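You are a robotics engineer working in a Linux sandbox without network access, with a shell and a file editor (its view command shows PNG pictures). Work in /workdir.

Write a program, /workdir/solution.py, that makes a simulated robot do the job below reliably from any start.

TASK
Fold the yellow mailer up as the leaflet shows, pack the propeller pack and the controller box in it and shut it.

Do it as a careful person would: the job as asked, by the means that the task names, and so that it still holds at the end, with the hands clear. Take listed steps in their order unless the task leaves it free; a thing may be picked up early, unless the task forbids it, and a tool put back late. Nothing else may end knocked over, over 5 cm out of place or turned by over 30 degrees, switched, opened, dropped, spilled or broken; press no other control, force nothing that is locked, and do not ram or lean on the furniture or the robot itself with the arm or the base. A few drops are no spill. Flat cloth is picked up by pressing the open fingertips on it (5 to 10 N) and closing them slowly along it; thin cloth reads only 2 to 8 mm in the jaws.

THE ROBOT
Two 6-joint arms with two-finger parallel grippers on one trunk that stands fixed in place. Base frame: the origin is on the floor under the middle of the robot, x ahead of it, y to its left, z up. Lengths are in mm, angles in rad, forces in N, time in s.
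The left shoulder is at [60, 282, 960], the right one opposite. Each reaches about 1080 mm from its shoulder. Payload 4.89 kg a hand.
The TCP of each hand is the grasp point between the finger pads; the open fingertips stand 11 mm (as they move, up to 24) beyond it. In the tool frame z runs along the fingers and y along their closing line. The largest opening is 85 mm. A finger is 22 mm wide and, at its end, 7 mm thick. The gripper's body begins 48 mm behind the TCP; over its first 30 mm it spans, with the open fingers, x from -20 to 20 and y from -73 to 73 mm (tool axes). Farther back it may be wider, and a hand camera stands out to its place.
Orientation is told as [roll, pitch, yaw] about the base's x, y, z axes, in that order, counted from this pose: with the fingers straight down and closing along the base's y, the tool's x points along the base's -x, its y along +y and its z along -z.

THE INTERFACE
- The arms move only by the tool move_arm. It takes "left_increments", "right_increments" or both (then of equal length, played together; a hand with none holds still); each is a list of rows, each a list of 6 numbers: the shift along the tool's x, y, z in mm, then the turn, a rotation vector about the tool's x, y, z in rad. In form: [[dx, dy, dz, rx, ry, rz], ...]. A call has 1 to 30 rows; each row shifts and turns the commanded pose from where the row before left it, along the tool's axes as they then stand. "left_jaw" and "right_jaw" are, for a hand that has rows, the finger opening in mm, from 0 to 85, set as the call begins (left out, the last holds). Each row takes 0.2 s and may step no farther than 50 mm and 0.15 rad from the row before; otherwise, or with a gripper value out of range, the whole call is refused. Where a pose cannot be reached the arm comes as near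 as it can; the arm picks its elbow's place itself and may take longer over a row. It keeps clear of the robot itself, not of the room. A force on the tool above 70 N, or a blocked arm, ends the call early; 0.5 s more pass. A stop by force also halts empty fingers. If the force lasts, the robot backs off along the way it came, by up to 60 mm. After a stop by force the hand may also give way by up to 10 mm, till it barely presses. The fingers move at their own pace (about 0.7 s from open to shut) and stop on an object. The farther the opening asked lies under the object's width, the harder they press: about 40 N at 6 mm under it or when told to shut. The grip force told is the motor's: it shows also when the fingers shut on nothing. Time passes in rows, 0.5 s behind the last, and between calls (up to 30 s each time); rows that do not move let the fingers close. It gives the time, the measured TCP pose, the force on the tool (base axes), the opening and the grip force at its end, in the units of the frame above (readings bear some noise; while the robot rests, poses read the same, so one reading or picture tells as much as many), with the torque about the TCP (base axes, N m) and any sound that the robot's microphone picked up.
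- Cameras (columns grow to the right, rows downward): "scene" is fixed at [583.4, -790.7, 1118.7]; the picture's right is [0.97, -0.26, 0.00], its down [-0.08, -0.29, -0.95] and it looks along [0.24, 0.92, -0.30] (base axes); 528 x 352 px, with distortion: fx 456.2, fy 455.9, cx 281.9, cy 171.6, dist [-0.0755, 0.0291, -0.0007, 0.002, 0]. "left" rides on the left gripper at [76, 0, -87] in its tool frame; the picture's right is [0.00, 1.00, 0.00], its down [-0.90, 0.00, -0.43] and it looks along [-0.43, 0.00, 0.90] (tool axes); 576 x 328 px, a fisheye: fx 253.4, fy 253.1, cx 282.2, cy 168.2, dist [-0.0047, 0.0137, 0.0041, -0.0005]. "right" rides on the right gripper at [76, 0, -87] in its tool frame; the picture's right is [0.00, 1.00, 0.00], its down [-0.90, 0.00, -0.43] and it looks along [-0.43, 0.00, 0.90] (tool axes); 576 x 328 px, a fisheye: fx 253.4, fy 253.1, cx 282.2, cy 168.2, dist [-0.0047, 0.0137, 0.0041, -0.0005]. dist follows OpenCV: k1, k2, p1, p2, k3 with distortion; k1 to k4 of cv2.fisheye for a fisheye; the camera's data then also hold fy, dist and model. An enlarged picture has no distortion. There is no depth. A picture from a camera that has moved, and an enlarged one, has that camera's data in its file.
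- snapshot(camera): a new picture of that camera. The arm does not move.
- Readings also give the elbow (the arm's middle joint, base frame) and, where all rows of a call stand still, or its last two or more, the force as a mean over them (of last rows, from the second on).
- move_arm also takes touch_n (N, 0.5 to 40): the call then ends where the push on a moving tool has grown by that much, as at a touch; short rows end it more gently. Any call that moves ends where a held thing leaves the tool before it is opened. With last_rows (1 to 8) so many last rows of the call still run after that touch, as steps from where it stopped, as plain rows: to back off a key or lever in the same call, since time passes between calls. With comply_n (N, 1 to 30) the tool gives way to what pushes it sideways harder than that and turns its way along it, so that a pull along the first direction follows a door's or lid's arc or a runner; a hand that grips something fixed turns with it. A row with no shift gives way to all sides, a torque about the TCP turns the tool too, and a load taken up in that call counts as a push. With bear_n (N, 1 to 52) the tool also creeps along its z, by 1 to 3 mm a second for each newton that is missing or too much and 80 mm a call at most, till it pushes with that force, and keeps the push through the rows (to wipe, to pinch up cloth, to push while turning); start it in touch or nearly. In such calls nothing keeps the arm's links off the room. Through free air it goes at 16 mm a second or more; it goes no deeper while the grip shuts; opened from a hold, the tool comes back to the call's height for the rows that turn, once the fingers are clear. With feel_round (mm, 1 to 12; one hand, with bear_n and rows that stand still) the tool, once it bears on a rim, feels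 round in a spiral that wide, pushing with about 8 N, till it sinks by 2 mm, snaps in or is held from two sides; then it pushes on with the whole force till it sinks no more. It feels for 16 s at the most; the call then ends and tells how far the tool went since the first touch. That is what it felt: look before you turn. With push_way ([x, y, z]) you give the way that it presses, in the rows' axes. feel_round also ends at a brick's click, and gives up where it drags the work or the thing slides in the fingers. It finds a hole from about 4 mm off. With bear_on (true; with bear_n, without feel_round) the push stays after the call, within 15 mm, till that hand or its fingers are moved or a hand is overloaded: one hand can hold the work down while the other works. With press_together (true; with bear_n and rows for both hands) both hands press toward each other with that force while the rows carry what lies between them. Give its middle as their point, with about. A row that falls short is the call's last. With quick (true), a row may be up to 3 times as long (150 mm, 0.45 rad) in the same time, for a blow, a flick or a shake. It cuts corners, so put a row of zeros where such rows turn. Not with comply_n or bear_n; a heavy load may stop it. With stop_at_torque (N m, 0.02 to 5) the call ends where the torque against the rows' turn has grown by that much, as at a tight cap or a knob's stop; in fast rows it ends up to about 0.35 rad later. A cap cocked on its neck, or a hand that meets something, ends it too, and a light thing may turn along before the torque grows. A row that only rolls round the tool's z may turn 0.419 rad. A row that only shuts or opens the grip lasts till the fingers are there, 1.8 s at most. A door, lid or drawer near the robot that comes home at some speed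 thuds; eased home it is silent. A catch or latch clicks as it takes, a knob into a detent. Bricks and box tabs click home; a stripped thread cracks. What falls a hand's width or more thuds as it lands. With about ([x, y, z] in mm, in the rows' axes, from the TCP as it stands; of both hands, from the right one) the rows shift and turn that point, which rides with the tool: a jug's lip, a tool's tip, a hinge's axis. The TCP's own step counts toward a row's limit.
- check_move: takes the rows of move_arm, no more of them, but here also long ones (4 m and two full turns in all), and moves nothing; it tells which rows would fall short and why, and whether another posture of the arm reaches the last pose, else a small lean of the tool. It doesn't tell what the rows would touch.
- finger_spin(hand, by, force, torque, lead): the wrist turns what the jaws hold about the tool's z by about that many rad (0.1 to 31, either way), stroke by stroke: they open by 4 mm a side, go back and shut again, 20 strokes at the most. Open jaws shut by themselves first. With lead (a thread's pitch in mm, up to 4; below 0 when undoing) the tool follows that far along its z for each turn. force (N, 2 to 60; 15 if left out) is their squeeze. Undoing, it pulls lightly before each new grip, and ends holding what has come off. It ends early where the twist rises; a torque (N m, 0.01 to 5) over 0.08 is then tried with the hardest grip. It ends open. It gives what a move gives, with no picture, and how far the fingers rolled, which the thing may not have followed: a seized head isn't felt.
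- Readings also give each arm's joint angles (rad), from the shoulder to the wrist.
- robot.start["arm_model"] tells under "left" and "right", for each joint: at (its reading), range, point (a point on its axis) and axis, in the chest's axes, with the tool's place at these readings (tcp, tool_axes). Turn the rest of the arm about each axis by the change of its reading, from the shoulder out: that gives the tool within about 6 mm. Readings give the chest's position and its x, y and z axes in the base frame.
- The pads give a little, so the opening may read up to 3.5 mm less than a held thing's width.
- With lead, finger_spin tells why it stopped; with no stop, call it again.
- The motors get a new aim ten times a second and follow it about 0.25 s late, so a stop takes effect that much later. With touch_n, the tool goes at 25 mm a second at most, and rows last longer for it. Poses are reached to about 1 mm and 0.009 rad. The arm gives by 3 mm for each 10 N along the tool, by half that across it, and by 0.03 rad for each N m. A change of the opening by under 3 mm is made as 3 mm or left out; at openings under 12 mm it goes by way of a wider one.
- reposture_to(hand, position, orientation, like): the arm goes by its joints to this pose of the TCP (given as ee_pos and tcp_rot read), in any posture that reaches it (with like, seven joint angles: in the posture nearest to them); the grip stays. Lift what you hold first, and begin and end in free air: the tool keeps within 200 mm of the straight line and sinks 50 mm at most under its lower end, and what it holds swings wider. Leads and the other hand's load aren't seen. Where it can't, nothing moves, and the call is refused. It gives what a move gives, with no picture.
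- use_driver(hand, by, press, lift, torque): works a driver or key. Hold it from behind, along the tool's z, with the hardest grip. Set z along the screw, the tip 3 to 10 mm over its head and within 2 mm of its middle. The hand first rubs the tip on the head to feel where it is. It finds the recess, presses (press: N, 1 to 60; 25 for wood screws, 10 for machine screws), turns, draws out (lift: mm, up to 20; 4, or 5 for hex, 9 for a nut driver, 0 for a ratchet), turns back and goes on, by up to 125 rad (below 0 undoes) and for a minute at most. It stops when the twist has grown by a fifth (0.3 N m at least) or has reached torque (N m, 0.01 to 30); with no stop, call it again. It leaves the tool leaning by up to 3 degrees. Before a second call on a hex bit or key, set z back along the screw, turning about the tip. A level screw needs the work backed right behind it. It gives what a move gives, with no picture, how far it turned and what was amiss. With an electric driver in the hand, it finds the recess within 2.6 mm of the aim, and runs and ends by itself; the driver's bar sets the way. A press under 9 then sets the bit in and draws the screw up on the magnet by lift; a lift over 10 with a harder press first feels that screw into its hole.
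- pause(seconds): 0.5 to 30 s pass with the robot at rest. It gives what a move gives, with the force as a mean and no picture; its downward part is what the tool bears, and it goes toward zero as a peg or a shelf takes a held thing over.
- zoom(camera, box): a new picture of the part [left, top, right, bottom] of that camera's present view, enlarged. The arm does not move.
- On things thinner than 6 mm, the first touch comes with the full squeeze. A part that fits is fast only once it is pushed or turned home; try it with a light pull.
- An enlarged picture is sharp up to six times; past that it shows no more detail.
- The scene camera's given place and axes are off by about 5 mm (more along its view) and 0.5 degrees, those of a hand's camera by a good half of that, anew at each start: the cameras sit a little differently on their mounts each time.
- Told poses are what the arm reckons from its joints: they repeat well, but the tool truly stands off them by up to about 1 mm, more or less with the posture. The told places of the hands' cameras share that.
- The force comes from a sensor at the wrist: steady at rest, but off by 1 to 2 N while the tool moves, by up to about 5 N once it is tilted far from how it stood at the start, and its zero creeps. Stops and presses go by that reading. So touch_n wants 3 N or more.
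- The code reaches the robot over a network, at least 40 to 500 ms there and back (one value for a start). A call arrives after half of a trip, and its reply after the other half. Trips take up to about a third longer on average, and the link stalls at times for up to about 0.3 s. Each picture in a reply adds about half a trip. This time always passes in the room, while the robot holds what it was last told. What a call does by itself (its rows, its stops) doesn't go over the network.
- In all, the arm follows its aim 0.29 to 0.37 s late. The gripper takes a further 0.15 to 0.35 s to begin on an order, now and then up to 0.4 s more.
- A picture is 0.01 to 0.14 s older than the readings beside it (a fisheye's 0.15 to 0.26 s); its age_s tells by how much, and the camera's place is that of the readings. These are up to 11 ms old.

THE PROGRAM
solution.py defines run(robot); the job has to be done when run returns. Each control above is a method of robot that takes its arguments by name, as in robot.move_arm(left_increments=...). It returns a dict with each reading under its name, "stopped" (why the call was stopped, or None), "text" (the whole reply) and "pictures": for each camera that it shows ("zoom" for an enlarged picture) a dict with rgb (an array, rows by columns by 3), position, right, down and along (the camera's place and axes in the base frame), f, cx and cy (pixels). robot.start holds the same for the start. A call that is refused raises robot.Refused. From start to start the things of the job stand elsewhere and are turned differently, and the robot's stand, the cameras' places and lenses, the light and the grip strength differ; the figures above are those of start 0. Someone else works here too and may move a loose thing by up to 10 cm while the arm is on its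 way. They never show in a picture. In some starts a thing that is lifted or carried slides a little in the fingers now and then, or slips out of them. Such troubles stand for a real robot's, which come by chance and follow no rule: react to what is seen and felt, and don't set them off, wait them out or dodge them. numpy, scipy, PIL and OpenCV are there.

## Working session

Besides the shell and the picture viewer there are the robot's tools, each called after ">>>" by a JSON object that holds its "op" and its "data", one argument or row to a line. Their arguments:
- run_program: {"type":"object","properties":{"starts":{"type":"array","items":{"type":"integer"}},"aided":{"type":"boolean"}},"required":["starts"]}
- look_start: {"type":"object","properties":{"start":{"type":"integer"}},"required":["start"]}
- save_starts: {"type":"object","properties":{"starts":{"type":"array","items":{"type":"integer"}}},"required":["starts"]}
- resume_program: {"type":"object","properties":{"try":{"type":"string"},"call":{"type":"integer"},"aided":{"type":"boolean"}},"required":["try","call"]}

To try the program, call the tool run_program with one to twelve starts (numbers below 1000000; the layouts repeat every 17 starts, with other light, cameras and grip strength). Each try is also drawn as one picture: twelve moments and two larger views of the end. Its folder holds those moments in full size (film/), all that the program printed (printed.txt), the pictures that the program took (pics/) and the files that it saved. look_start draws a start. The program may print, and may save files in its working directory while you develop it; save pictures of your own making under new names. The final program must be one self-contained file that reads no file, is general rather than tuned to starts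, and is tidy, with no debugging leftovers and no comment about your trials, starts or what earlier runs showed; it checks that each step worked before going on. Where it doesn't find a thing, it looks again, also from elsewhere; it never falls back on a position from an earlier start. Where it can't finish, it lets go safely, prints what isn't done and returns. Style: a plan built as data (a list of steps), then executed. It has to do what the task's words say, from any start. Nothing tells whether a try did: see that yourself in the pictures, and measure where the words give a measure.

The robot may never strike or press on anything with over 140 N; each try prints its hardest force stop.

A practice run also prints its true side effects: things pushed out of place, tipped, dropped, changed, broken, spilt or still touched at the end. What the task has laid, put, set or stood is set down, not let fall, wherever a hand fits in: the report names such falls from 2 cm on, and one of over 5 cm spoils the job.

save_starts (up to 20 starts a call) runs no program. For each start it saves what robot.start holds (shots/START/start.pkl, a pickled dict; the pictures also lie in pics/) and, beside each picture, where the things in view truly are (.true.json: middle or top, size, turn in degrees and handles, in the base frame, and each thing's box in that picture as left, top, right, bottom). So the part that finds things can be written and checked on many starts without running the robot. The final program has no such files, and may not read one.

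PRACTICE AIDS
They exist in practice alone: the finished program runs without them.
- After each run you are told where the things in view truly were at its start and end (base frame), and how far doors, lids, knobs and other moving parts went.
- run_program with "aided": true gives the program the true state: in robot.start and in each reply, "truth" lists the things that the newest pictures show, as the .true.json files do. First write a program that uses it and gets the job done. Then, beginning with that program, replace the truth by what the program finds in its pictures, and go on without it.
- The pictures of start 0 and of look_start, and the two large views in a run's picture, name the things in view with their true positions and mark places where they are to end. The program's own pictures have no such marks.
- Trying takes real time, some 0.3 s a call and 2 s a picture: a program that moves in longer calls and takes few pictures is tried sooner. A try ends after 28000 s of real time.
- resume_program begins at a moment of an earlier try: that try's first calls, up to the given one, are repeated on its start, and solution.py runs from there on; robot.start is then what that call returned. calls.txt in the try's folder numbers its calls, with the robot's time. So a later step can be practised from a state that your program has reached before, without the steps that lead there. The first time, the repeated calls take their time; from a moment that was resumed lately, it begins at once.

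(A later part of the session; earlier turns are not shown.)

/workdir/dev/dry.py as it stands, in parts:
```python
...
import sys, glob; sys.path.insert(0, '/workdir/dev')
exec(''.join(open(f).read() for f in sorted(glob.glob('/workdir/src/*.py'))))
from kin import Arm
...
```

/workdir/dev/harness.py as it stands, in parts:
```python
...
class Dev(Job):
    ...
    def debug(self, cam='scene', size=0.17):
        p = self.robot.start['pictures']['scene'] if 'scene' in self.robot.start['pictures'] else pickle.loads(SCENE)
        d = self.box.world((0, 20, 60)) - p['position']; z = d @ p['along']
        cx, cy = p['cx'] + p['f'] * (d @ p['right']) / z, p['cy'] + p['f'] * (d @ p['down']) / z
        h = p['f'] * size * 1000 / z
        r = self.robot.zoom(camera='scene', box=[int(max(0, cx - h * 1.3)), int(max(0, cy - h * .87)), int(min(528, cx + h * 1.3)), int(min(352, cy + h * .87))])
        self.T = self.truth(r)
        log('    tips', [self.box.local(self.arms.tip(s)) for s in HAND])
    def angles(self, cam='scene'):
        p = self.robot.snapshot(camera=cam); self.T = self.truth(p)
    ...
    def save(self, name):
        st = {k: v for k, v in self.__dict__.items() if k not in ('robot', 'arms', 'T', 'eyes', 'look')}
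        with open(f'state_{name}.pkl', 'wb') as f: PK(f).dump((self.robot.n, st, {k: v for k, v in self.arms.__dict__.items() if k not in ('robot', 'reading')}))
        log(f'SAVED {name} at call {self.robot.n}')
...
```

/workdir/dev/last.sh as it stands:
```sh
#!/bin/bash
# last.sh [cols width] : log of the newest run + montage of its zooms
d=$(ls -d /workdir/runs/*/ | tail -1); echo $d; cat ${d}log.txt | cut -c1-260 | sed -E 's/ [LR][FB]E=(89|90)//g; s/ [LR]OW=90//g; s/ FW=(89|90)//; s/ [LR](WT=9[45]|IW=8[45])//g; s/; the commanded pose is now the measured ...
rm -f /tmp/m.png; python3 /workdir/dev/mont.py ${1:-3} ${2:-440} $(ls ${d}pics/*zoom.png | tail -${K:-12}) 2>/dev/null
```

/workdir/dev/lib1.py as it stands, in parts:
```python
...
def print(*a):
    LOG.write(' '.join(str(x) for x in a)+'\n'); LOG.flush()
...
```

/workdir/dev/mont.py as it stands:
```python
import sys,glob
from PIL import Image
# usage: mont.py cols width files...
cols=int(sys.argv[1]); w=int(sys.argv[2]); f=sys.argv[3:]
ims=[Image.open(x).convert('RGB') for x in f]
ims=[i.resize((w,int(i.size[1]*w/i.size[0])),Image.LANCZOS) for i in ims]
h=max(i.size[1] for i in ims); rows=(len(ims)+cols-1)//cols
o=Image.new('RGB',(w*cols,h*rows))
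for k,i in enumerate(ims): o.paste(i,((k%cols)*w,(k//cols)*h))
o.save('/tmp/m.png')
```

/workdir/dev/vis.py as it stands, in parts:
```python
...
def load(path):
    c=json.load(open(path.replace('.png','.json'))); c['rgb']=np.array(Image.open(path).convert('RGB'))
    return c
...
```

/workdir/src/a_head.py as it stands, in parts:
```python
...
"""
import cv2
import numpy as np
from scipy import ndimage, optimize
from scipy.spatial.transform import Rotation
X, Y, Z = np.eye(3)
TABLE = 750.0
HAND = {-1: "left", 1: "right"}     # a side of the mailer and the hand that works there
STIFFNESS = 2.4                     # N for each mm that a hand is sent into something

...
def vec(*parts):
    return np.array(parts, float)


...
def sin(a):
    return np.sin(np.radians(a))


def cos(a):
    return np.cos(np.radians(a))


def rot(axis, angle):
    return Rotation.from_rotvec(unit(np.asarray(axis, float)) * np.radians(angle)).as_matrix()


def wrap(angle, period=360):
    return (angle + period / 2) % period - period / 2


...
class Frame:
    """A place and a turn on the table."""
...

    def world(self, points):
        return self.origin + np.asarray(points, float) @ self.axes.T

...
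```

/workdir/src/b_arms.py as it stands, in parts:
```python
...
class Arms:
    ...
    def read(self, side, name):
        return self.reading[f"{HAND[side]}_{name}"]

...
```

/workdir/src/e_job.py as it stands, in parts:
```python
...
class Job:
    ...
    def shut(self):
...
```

```bash
cd /workdir && N=52 K=6 dev/last.sh 3 440 | grep -v tips
```

```text
/workdir/runs/034_start0/
  #246 524.5 R FL [-0.2, -3.1, -0.7] w49.6 FR [0.6, 0.0, 0.1] w0.0
  #247 527.5 R FL [-0.5, -3.2, -0.6] w49.6 FR [-2.9, -0.5, 17.1] w0.0
  #248 531.5 L FL [0.0, -1.9, -0.7] w0.0 FR [-3.3, 0.5, 16.3] w0.0
  #249 538.0 L FL [0.1, -0.9, 1.9] w0.0 FR [-3.5, -0.1, 16.5] w0.0
    TRUTH LID=43 TF=82 FW=91 RLW=88 LLW=91 BW=91 ([672.0, 34.0, 751.0], -91.0, 0)
  #251 540.9 L FL [0.0, -1.8, 0.6] w0.0 FR [-3.2, 0.0, 16.4] w0.0
    TRUTH TF=82 FW=91 LID=26 RLW=88 LLW=91 BW=91 ([672.0, 34.0, 751.0], -91.0, 0)
  #253 544.1 R FL [0.4, -1.8, 0.0] w0.0 FR [-0.3, -0.3, 0.5] w0.0
    TRUTH TF=82 LID=26 LLW=91 RLW=88 BW=91 FW=91 ([672.0, 34.0, 751.0], -91.0, 0)
  #255 547.4 R FL [0.0, -1.7, -0.1] w0.0 FR [-0.9, -0.4, 3.9] w0.0
    TRUTH TF=108 LID=28 LLW=91 RLW=88 FW=91 BW=91 ([672.0, 34.0, 751.0], -91.0, 0)
  #257 550.5 LR FL [1.0, -2.2, -0.2] w0.0 FR [-0.4, -0.7, 1.7] w0.0
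    TRUTH TF=112 LID=38 LLW=91 RLW=88 FW=91 BW=91 ([673.0, 35.0, 751.0], -90.0, 0)
  #259 553.5 LR FL [1.2, -1.3, 1.2] w0.0 FR [-1.0, -0.6, 2.2] w0.0
    TRUTH TF=112 LID=50 FW=91 LLW=91 RLW=88 BW=91 ([675.0, 35.0, 751.0], -90.0, 0)
  #261 556.6 LR FL [0.4, -2.5, -0.3] w0.0 FR [-0.7, -1.2, 2.3] w0.0
    TRUTH TF=108 LID=63 FW=91 LLW=91 RLW=88 BW=91 ([677.0, 36.0, 751.0], -89.0, 0)
  #263 559.4 R FL [-0.5, -1.4, 0.0] w0.0 FR [0.1, 0.3, 0.1] w0.0
    TRUTH LID=63 TF=107 LLW=91 RLW=88 BW=91 ([676.0, 36.0, 751.0], -89.0, 0)
  #265 564.3 L FL [-1.0, 0.7, 4.9] w0.0 FR [0.2, 0.3, 0.6] w0.0
    TRUTH LID=92 TF=88 LLW=91 BW=91 RLW=89 ([674.0, 36.0, 751.0], -89.0, 0)
  #267 566.4 L FL [-0.1, -1.8, -0.4] w0.0 FR [0.3, 0.1, 0.5] w0.0
  #268 597.3  FL [-0.4, -2.0, -0.4] w0.0 FR [0.3, 0.3, 0.3] w0.0
    TRUTH LID=91 TF=88 LLW=91 BW=91 RLW=89 ([674.0, 36.0, 751.0], -89.0, 0)
SAVED shut at call 269
```

View /tmp/m.png

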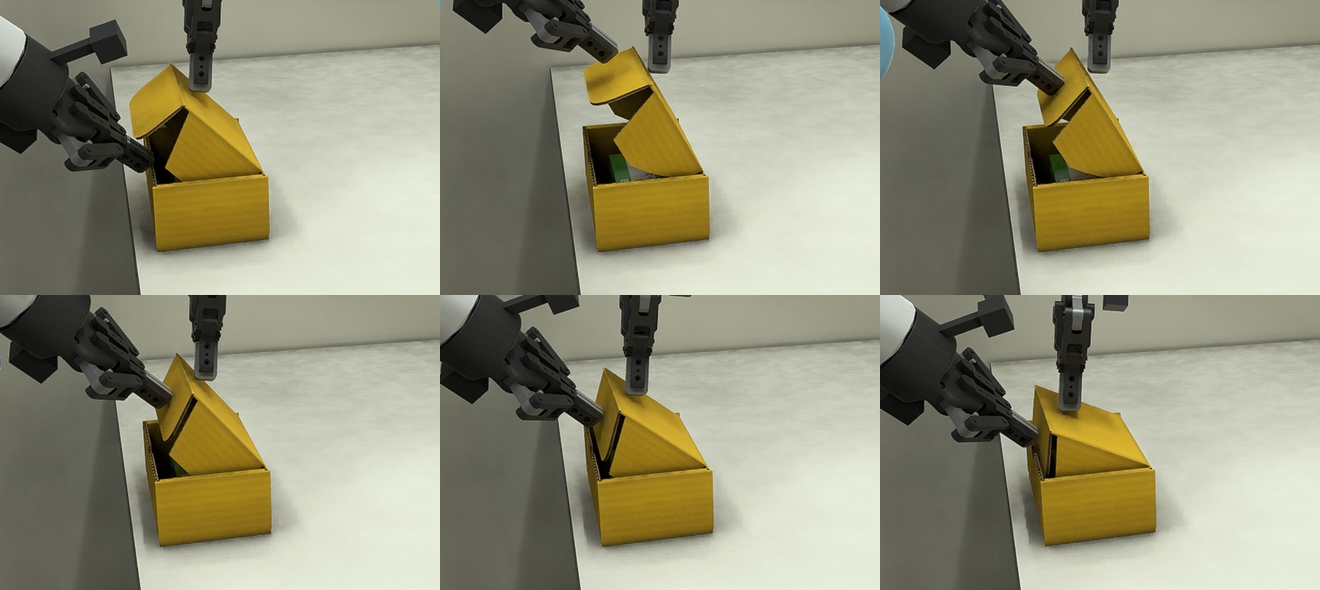

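```bash
cd /workdir
cp -r src src_stage1; python3 - <<'E'
import json,glob,numpy as np,cv2
from PIL import Image
half=[(85,-113),(85,-111),(109,-111),(130.5,-96),(130.5,-55),(88,-55),(88,-51.5),(158,-51.5),(158,-48),(216.5,-45),(216.5,45),(158,48),(158,51.5),(88,51.5),(88,55),(130.5,55),(130.5,96),(109,111),(85,111),(85,114),(77,116),(129.5,160),(129.5,187),(77,206),(71,214),(71,270)]
B=np.array(half+[(-u,v) for u,v in half[::-1]])
tiles=[]
for s in range(17):
    T={}
    for f in glob.glob(f'shots/{s}/pics/*.true.json'):
        d=json.load(open(f))
        for t in (d if isinstance(d,list) else d['things']): T[t['name']]=t
    im=np.full((200,330,3),255,np.uint8)
    def P(xy): xy=np.array(xy,float); return np.stack([175-xy[...,1]*.3,(1120-xy[...,0])*.3],-1).round().astype(np.int32)
    def W(c,yaw,pts): a=np.radians(yaw); return np.array(c[:2])+pts@np.array([[np.cos(a),np.sin(a)],[-np.sin(a),np.cos(a)]])
    m=T['yellow mailer']; e=650 if s in(3,6,12) else 600
    cv2.fillPoly(im,[P(W(m['centre'],m['yaw'],B))],(240,200,60))
    cv2.polylines(im,[P(W((e+70,40),-90,B))],True,(200,0,0))
    cv2.line(im,(0,int((1120-e)*.3)),(330,int((1120-e)*.3)),(0,0,0))
    row=f"{s}: {m['centre'][:2]} {m['yaw']}"
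    for n,c in(('propeller pack',(0,160,0)),('controller box',(0,0,220))):
        t=T[n]; a,b=np.array(t['size'][:2])/2
        cv2.fillPoly(im,[P(W(t['centre'],t['yaw'],np.array([(a,b),(-a,b),(-a,-b),(a,-b)])))],c); row+=f" {t['centre']} {t['yaw']}"
    print(row.replace('.0',''))
    cv2.putText(im,str(s),(4,16),0,.6,(0,0,0),2); cv2.rectangle(im,(0,0),(329,199),(0,0,0)); tiles.append(im)
tiles+= [tiles[0]*0+255]*3
Image.fromarray(np.vstack([np.hstack(tiles[i:i+4]) for i in range(0,20,4)])).save('/tmp/lay.png')
ims=[cv2.resize(np.array(Image.open(glob.glob(f'shots/{s}/pics/*right.png')[0]).convert('RGB')),(330,188),interpolation=cv2.INTER_AREA) for s in range(17)]; ims+=[ims[0]*0]*3
Image.fromarray(np.vstack([np.hstack(ims[i:i+4]) for i in range(0,20,4)])).save('/tmp/r.png')
E
```

```text
0: [730, -10] -122 [948, 307, 758] 28 [778, -283, 759] 90
1: [807, 186] -152 [815, 440, 758] 110 [677, -147, 759] -51
2: [797, -49] -2 [732, 334, 758] -6 [862, -325, 759] -41
3: [789, 75] -107 [1000, 315, 758] 56 [814, -266, 759] -113
4: [805, -47] 29 [788, 425, 758] 176 [818, -273, 759] -76
5: [747, -32] -101 [825, 320, 758] 44 [760, -348, 759] -101
6: [828, 77] 33 [877, 488, 758] -85 [870, -183, 759] 52
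7: [768, 114] -76 [759, 360, 760] -38 [951, -176, 759] -127
8: [721, 57] -77 [772, 348, 758] -11 [910, -124, 759] -168
9: [738, -72] -106 [775, 363, 758] 57 [945, -361, 759] -73
10: [784, 176] 28 [828, 486, 758] 144 [808, -61, 759] -132
11: [746, 37] -102 [776, 390, 758] 93 [761, -263, 759] -169
12: [800, 27] 33 [970, 287, 758] -109 [910, -300, 759] -51
13: [755, 24] -87 [701, 290, 758] -156 [881, -240, 759] 103
14: [767, -112] -44 [804, 217, 758] 44 [769, -357, 759] -15
15: [746, -50] -58 [743, 241, 758] 136 [863, -329, 759] -129
16: [751, 65] -72 [899, 332, 758] -142 [888, -271, 759] -124
```

View /tmp/lay.png

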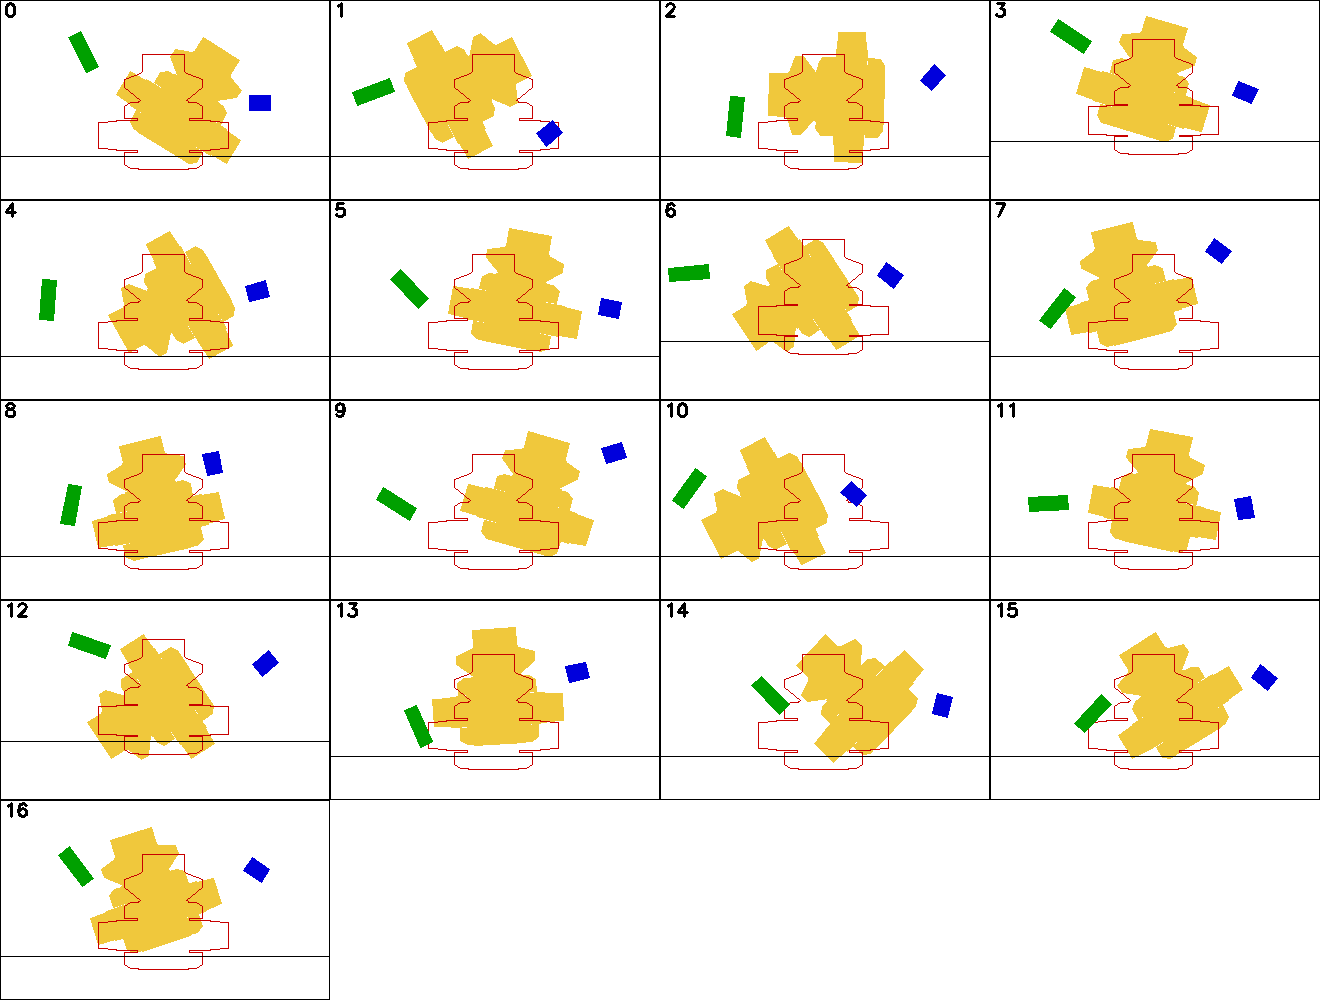

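View /tmp/r.png

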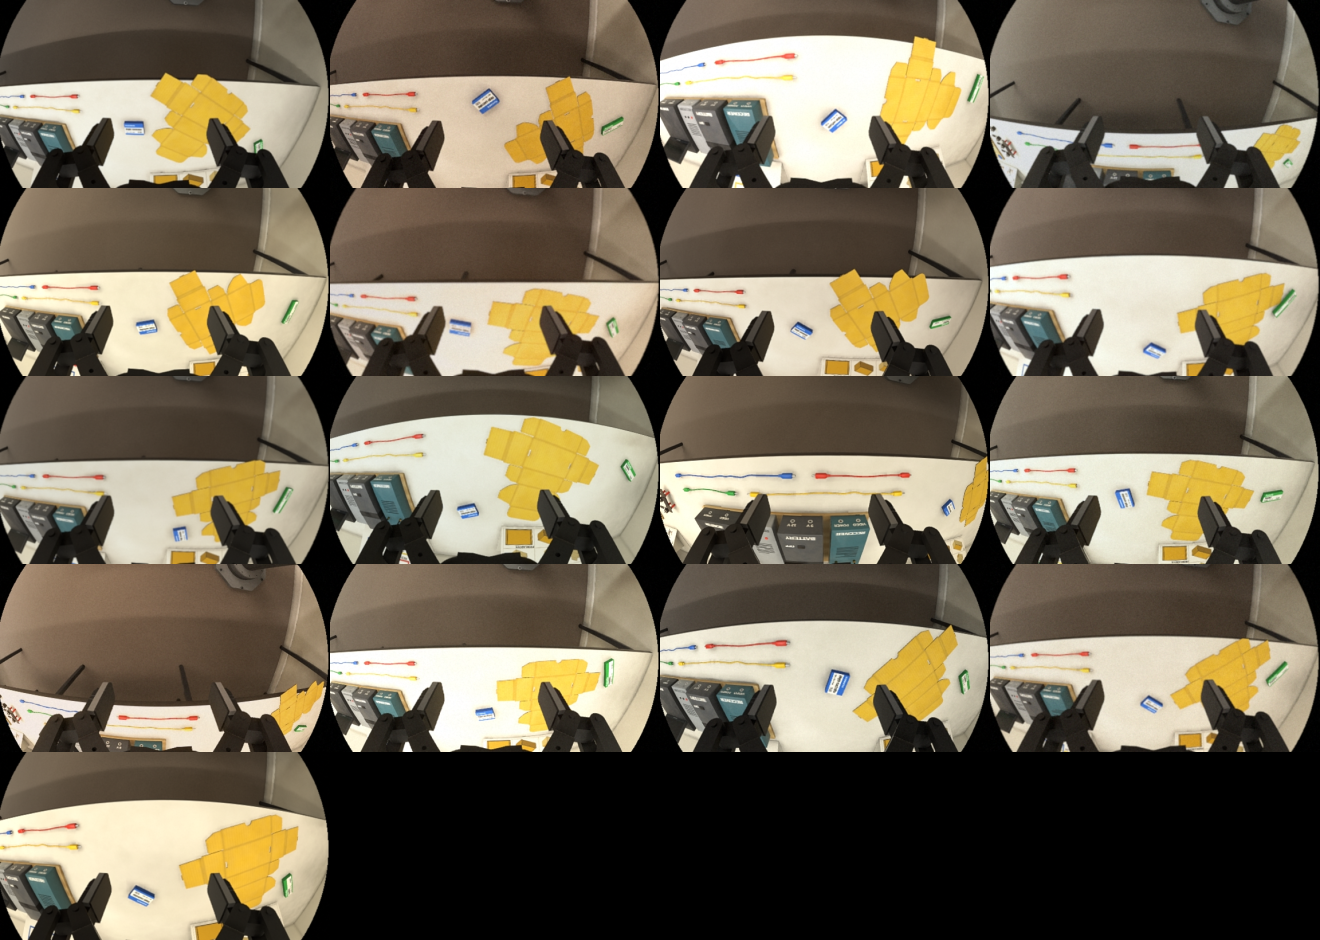

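```bash
cd /workdir && cat > src/c_shapes.py <<'E'


# ---------------------------------------------------------------- the things

def symmetric(*half):
    return [*half, *[(-u, v) for u, v in reversed(half)]]


def blank_panels():
    """For each panel: the one it hangs on, its way out from their crease, and its flat outline."""
    panels = {
        "floor": (None, (0, 0), symmetric((88.3, -51.5), (88.3, 51.5))),
        "front wall": ("floor", (0, -1), symmetric((85, -51.5), (85, -113))),
        "back wall": ("floor", (0, 1), symmetric((85, 51.5), (85, 114.3))),
        "lid": ("back wall", (0, 1), symmetric((77.3, 114.3), (77.3, 214))),
        "tuck flap": ("lid", (0, 1), symmetric((71, 214), (71, 255), (58, 270))),
    }
    ear = [(85, 55), (130.5, 55), (130.5, 96), (109, 111), (85, 111)]
    for side, name in HAND.items():
        for part, parent, outline in (
                ("front ear", "front wall", [(u, -v) for u, v in ear]),
                ("back ear", "back wall", ear),
                ("outer wall", "floor", [(88.3, -51.5), (151.2, -51.5), (151.2, 51.5), (88.3, 51.5)]),
                ("wall top", f"{name} outer wall", [(151.2, -50), (158.2, -50), (158.2, 50), (151.2, 50)]),
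                ("inner wall", f"{name} wall top", [(158.2, -48), (216.5, -45), (216.5, 45), (158.2, 48)]),
                ("wing", "lid", [(77.3, 116), (129.5, 160), (129.5, 187), (77.3, 206)])):
            panels[f"{name} {part}"] = parent, (side, 0), [(side * u, v) for u, v in outline]
    return panels


PANELS = blank_panels()
Item = namedtuple("Item", "name colour size side turn")     # turn: of its length from the mailer's, when packed
CONTROLLER = Item("controller box", "blue", (70, 52, 18), 1, 90)
PROPELLERS = Item("propeller pack", "green", (132, 46, 17), -1, 0)


def ring(corners):
    """An outline with points along its edges, which a fisheye bends."""
    corners = np.asarray(corners, float)
    return np.vstack([corners[i - 1] + np.outer(np.arange(4) / 4, corner - corners[i - 1])
                      for i, corner in enumerate(corners)])


def mailer_faces(frame, folds):
    """The outlines in the room of the mailer's panels, with its creases at these angles."""
    poses, faces = {None: (frame.world((0, 0, CARD / 2)), frame.axes)}, []
    for name, (parent, way, outline) in PANELS.items():
        origin, axes = poses[parent]
        flat, way = np.pad(ring(outline), ((0, 0), (0, 1))), vec(*way, 0)
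        if folds.get(name):
            crease, turn = way * min(flat @ way), rot(np.cross(way, Z), folds[name])
            origin, axes = origin + axes @ (crease - turn @ crease), axes @ turn
        poses[name] = origin, axes
        faces += [origin + (flat + offset * Z) @ axes.T for offset in (-CARD / 2, 0, CARD / 2)]
    return faces


def item_faces(frame, item, level=0):
    """The outlines in the room of the top and the sides of an item whose bottom is at this level."""
    length, width, height = item.size
    corners = [(u * length / 2, v * width / 2) for u, v in ((1, 1), (-1, 1), (-1, -1), (1, -1))]
    sides = [[(*corners[i - 1], 0), (*corner, 0), (*corner, height), (*corners[i - 1], height)]
             for i, corner in enumerate(corners)]
    return [frame.world(ring(face) + level * Z) for face in (*sides, [(*corner, height) for corner in corners])]
E
cat > src/d_eyes.py <<'E'


# ---------------------------------------------------------------- the eyes

PLAN_X, PLAN_Y = np.arange(450, 1150, 2.0), np.arange(-560, 720, 2.0)     # the grid of a plan of the table


def ramp(values, low, high):
    return np.clip((values - low) / (high - low), 0, 1)


class View:
    """A picture from a hand's fisheye: how much of each colour its pixels hold, and where things show in it."""

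    def __init__(self, picture, mount):
        self.picture, self.mount = picture, mount
        rgb = picture["rgb"].astype(np.float32)
        least = rgb.min(axis=2)
        red, green, blue = np.moveaxis(rgb / np.median(rgb[least >= np.percentile(least, 90)], axis=0), 2, 0)
        total = red + green + blue + 0.15
        self.share = {"yellow": ramp((np.minimum(red, green) - blue) / total, 0.07, 0.17),
                      "green": ramp((green - np.maximum(red, blue)) / total, 0.02, 0.08),
                      "blue": ramp((blue - np.maximum(red, green)) / total, 0.03, 0.10)}
        coloured = np.maximum.reduce(list(self.share.values()))
        self.share["white"] = ramp(np.minimum.reduce([red, green, blue]), 0.42, 0.55) * (1 - coloured)
        self.known = np.maximum(ramp(total, 1.2, 1.6), coloured)      # what is dark may be a hand that hides things

    def project(self, points):
        picture = self.picture
        axes = np.column_stack([picture[name] for name in ("right", "down", "along")])
        seen = (np.asarray(points) - picture["position"]) @ axes - self.mount[:3]
        seen = seen @ Rotation.from_rotvec(self.mount[3:], degrees=True).as_matrix()
        radius = np.hypot(seen[..., 0], seen[..., 1]) + 1e-9
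        angle = np.arctan2(radius, seen[..., 2])
        bent = angle * np.polyval([*picture["dist"][3::-1], 1], angle ** 2) / radius
        return seen[..., :2] * bent[..., None] * (picture["f"], picture["fy"]) + (picture["cx"], picture["cy"])

    def draw(self, faces):
        """How much of each pixel these faces would cover."""
        rows, columns = self.known.shape
        fine = np.zeros((rows * 4, columns * 4), np.uint8)
        corners = np.round((self.project(np.vstack(faces)) * 4 + 1.5) * 16).astype(np.int32)
        for face in np.split(corners, np.cumsum([len(face) for face in faces[:-1]])):
            cv2.fillPoly(fine, [face], 255, shift=4)
        return cv2.resize(fine, (columns, rows), interpolation=cv2.INTER_AREA).astype(np.float32) / 255

    def plan(self, layer, height):
        """A layer of the picture as it would lie at this height over the table."""
        x, y = np.meshgrid(PLAN_X, PLAN_Y, indexing="ij")
        pixels = self.project(np.dstack([x, y, np.full_like(x, TABLE + height)])).astype(np.float32)
        return cv2.remap(layer, pixels, None, cv2.INTER_LINEAR)

    def difference(self, faces, colour):
        return self.known * (self.draw(faces) - self.share[colour])


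def plan_of(views, colour, height=0):
    """The places over the table where these views show a colour."""
    known = sum(view.plan(view.known, height) for view in views)
    return sum(view.plan(view.known * view.share[colour], height) for view in views) > 0.5 * known + 0.05


def patches(plan):
    """The points (x, y) of each patch in a plan, the largest first."""
    labels, count = ndimage.label(plan)
    found = [np.argwhere(labels == label) for label in range(1, count + 1)]
    return [np.column_stack([PLAN_X[cells[:, 0]], PLAN_Y[cells[:, 1]]]) for cells in sorted(found, key=len)[::-1]]


def misfit(views, faces, colour):
    return sum(np.abs(view.difference(faces, colour)).sum() for view in views)


def agreement(views, faces, colour):
    """Of what can be seen at and round these faces, the part where they and the colour agree."""
    both = either = 0
    for view in views:
        drawn = view.draw(faces)
        seen = view.share[colour] * cv2.dilate(drawn, np.ones((15, 15)))
        both += (view.known * np.minimum(drawn, seen)).sum()
        either += (view.known * np.maximum(drawn, seen)).sum()
    return both / (either + 50)


def fit(differences, spread, blurs=(10, 5, 5, 2.5, 2.5, 1.2, 1.2)):
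    """The offsets, each of about its spread at most, that make the pictures from differences(offsets) least."""
    spread = np.asarray(spread, float)
    offsets, probes = np.zeros(len(spread)), np.diag(np.minimum(spread, 1.5))

    def blurred(offsets, blur):
        pictures = [cv2.GaussianBlur(picture, (0, 0), blur) for picture in differences(offsets)]
        return np.concatenate([picture[::2, ::2].ravel() for picture in pictures])

    for blur in blurs:
        errors = blurred(offsets, blur)
        slopes = np.array([(blurred(offsets + probe / 2, blur) - blurred(offsets - probe / 2, blur)) / probe.max()
                           for probe in probes])
        weighted, prior = slopes / (1 + (errors / 0.3) ** 2), np.diag(0.5 / spread ** 2)
        offsets -= np.linalg.solve(weighted @ slopes.T + prior, weighted @ errors + prior @ offsets)
    return offsets


def fit_mailer(views, guesses, folds, loose=()):
    """The mailer's frame and folds, fitted from the best of some guesses; only the loose folds may change."""
    guess = min(guesses, key=lambda frame: misfit(views, mailer_faces(frame, folds), "yellow"))

    def state(offsets):
        return guess.moved(*offsets[:3]), {**folds, **{name: folds[name] + offset
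                                                       for name, offset in zip(loose, offsets[3:])}}

    def differences(offsets):
        faces = mailer_faces(*state(offsets))
        return [view.difference(faces, "yellow") for view in views]

    return state(fit(differences, [40, 40, 15] + [8] * len(loose)))


def find_blank(views):
    """The frame of the flat blank, or None."""
    for patch in patches(plan_of(views, "yellow", CARD))[:2]:
        middles = [Frame(*patch.mean(axis=0), yaw) for yaw in range(0, 360, 8)]
        frame, _ = fit_mailer(views, [Frame(*middle.world((0, -48, 0))[:2], middle.yaw) for middle in middles], {})
        if agreement(views, mailer_faces(frame, {}), "yellow") > 0.85:
            return frame
    return None


def find_item(views, item, level=0):
    """The frame of an item that lies flat at about this level, or None."""
    length, width, height = item.size
    plan = ndimage.binary_closing(plan_of(views, item.colour, level + height * 0.75), iterations=5)
    for patch in patches(plan)[:4]:
        middle, sides, yaw = cv2.minAreaRect(patch.astype(np.float32))
        if not (0.7 * length < max(sides) < 1.5 * length and 0.7 * width < min(sides) < 1.6 * width):
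            continue
        guess = Frame(*middle, yaw if sides[0] > sides[1] else yaw + 90)
        for view in views:      # the label is white, so the item is all that its coloured rim encloses
            near = cv2.dilate(view.draw(item_faces(guess, item, level)), np.ones((15, 15)))
            view.share["item"] = view.share[item.colour] * near
            rim = cv2.findNonZero(np.uint8(view.share["item"] > 0.5))
            if rim is not None:
                inside = cv2.fillConvexPoly(np.zeros_like(near), cv2.convexHull(rim), 1)
                view.share["item"] = np.maximum(view.share["item"], cv2.erode(inside, np.ones((3, 3))))
        frame = guess.moved(*fit(lambda offsets: [view.difference(item_faces(guess.moved(*offsets), item, level), "item")
                                                  for view in views], (20, 20, 20), blurs=(4, 2, 2, 1.2)))
        if agreement(views, item_faces(frame, item, level), "item") > 0.75:
            return frame
    return None


def find_edge(views):
    """The x of the table's near edge, or None."""
    white = plan_of(views, "white")
    free = white.any(axis=0) & ~plan_of(views, "yellow")[PLAN_X < 700].any(axis=0)
    edges = PLAN_X[white.argmax(axis=0)][free]
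    near = edges[np.abs(edges - np.median(edges)) < 8] if len(edges) else edges
    return near.mean() if len(near) > 50 and near.mean() > PLAN_X[5] else None
E
python3 - <<'E'
s=open('/workdir/src/a_head.py').read()
s=s.replace("import cv2\n","from collections import namedtuple\n\nimport cv2\n").replace("from scipy import ndimage, optimize","from scipy import ndimage")
s=s.replace("TABLE = 750.0\n","TABLE = 750.0\nCARD = 3.0                          # the card's thickness\n")
s=s.replace('''    def world(self''','''    def moved(self, x, y, yaw):
        return Frame(self.origin[0] + x, self.origin[1] + y, self.yaw + yaw)

    def world(self''')
open('/workdir/src/a_head.py','w').write(s)
E
cat > dev/lib.py <<'E'
import glob, json, pickle, time, sys
exec(''.join(open(f).read() for f in sorted(glob.glob('/workdir/src/*.py'))))
from PIL import Image
np.set_printoptions(precision=1, suppress=True, linewidth=200)
def load(path):
    c=json.load(open(path.replace('.png','.json'))); c['rgb']=np.array(Image.open(path).convert('RGB')); return c
def truth(s):
    T={}
    for f in glob.glob(f'/workdir/shots/{s}/pics/*.true.json'):
        d=json.load(open(f))
        for t in (d if isinstance(d,list) else d['things']): T[t['name']]=t
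    return T
def overlay(v,faces,scale=2):
    im=cv2.resize(v.picture['rgb'],None,fx=scale,fy=scale,interpolation=cv2.INTER_CUBIC)
    m=cv2.resize(v.draw(faces),None,fx=scale,fy=scale)>0.5
    im[m&~ndimage.binary_erosion(m)]=(255,0,255); return im
E
python3 - <<'E'
exec(open('/workdir/dev/lib.py').read())
for s in range(17):
    P=pickle.load(open(f'/workdir/shots/{s}/start.pkl','rb'))['pictures']; T=truth(s)
    vs=[View(P[h],np.zeros(6)) for h in('left','right')]
    t=time.time(); f=find_blank(vs); m=T['yellow mailer']
    out=[s, f and (np.r_[f.origin[:2]-m['centre'][:2],wrap(f.yaw-m['yaw'])], round(agreement(vs,mailer_faces(f,{}),'yellow'),2)), round(time.time()-t,1)]
    for it in (CONTROLLER,PROPELLERS):
        f=find_item(vs,it); m=T[it.name]; out.append(f and np.r_[f.origin[:2]-m['centre'][:2],wrap(f.yaw-m['yaw'],180)])
    print(*out, find_edge(vs))
E
```

```text
0 (array([-2.7, -2.8, -0.2]), np.float32(0.96)) 1.0 None [-0.7  0.7  0.8] 596.868804664723
1 (array([ 3. , -1. , -0.5]), np.float32(0.93)) 1.0 [ 4.3 -1.1 -0.5] None 599.8746594005449
2 (array([-3.6, -0.1, -0.4]), np.float32(0.95)) 1.1 [-4.2  2.4 -4.1] None 595.5799373040752
3 (array([ 1.9, -1.9, -0.1]), np.float32(0.94)) 1.0 [ 3.  -0.6  1.1] [-0.3 -1.9  0.6] None
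4 (array([-1.7, -3.6, -0.3]), np.float32(0.95)) 1.0 None None None
5 (array([-1.2, -1.1, -0.4]), np.float32(0.95)) 1.1 None [0.5 0.6 0.2] None
6 (array([-4.6, -0. ,  0.3]), np.float32(0.94)) 1.1 [-0.8  0.9 -0.1] None 643.3140495867768
7 (array([ 3.2, -1.5,  0.2]), np.float32(0.94)) 1.1 None None None
8 (array([-0.3, -1.3,  0.5]), np.float32(0.96)) 1.0 [ 0.9 -0.7 -0.7] [-1.5 -2.3  0.7] None
9 (array([-5. , -5.4, -0.3]), np.float32(0.95)) 1.1 [-7.4 -3.1 -0.2] None 515.741935483871
10 (array([-0. , -4.9, -0.2]), np.float32(0.93)) 1.1 None [ 1.6 -1.8 -0.6] 594.955223880597
11 (array([-1.3,  0.8,  0.7]), np.float32(0.95)) 1.1 None None None
12 (array([-4. , -2.1, -0.5]), np.float32(0.95)) 1.1 [ 2.2 -3.1 -1.4] [-1.7 -0.4  0.5] None
13 (array([-0., -3., -0.]), np.float32(0.94)) 1.1 None [ 0.7 -4.3  0.4] None
14 (array([-1.7, -0.1,  1. ]), np.float32(0.93)) 1.1 [-1.   3.3  0.3] [ 0.8 -1.2  0.6] 595.0132625994695
15 (array([-0. , -2. , -0.8]), np.float32(0.93)) 1.1 [-3.9 -1.1 -0.6] None None
16 (array([-1.1, -1.1,  0.2]), np.float32(0.97)) 1.0 None [-2.3 -1.7 -0.2] 597.3018867924528
```

```bash
cd /workdir; ls; wc -l src/*.py dev/*
```

```text
dev
pics
runs
shots
solution.py
src
src_stage1
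start0
   76 src/a_head.py
  104 src/b_arms.py
   64 src/c_shapes.py
  157 src/d_eyes.py
  245 src/e_job.py
   40 dev/dry.py
   63 dev/harness.py
   28 dev/kin.py
    4 dev/last.sh
   16 dev/lib.py
   19 dev/lib0.py
   53 dev/lib1.py
   22 dev/maps.py
   11 dev/mk.py
   10 dev/mont.py
   33 dev/vis.py
  945 total
```

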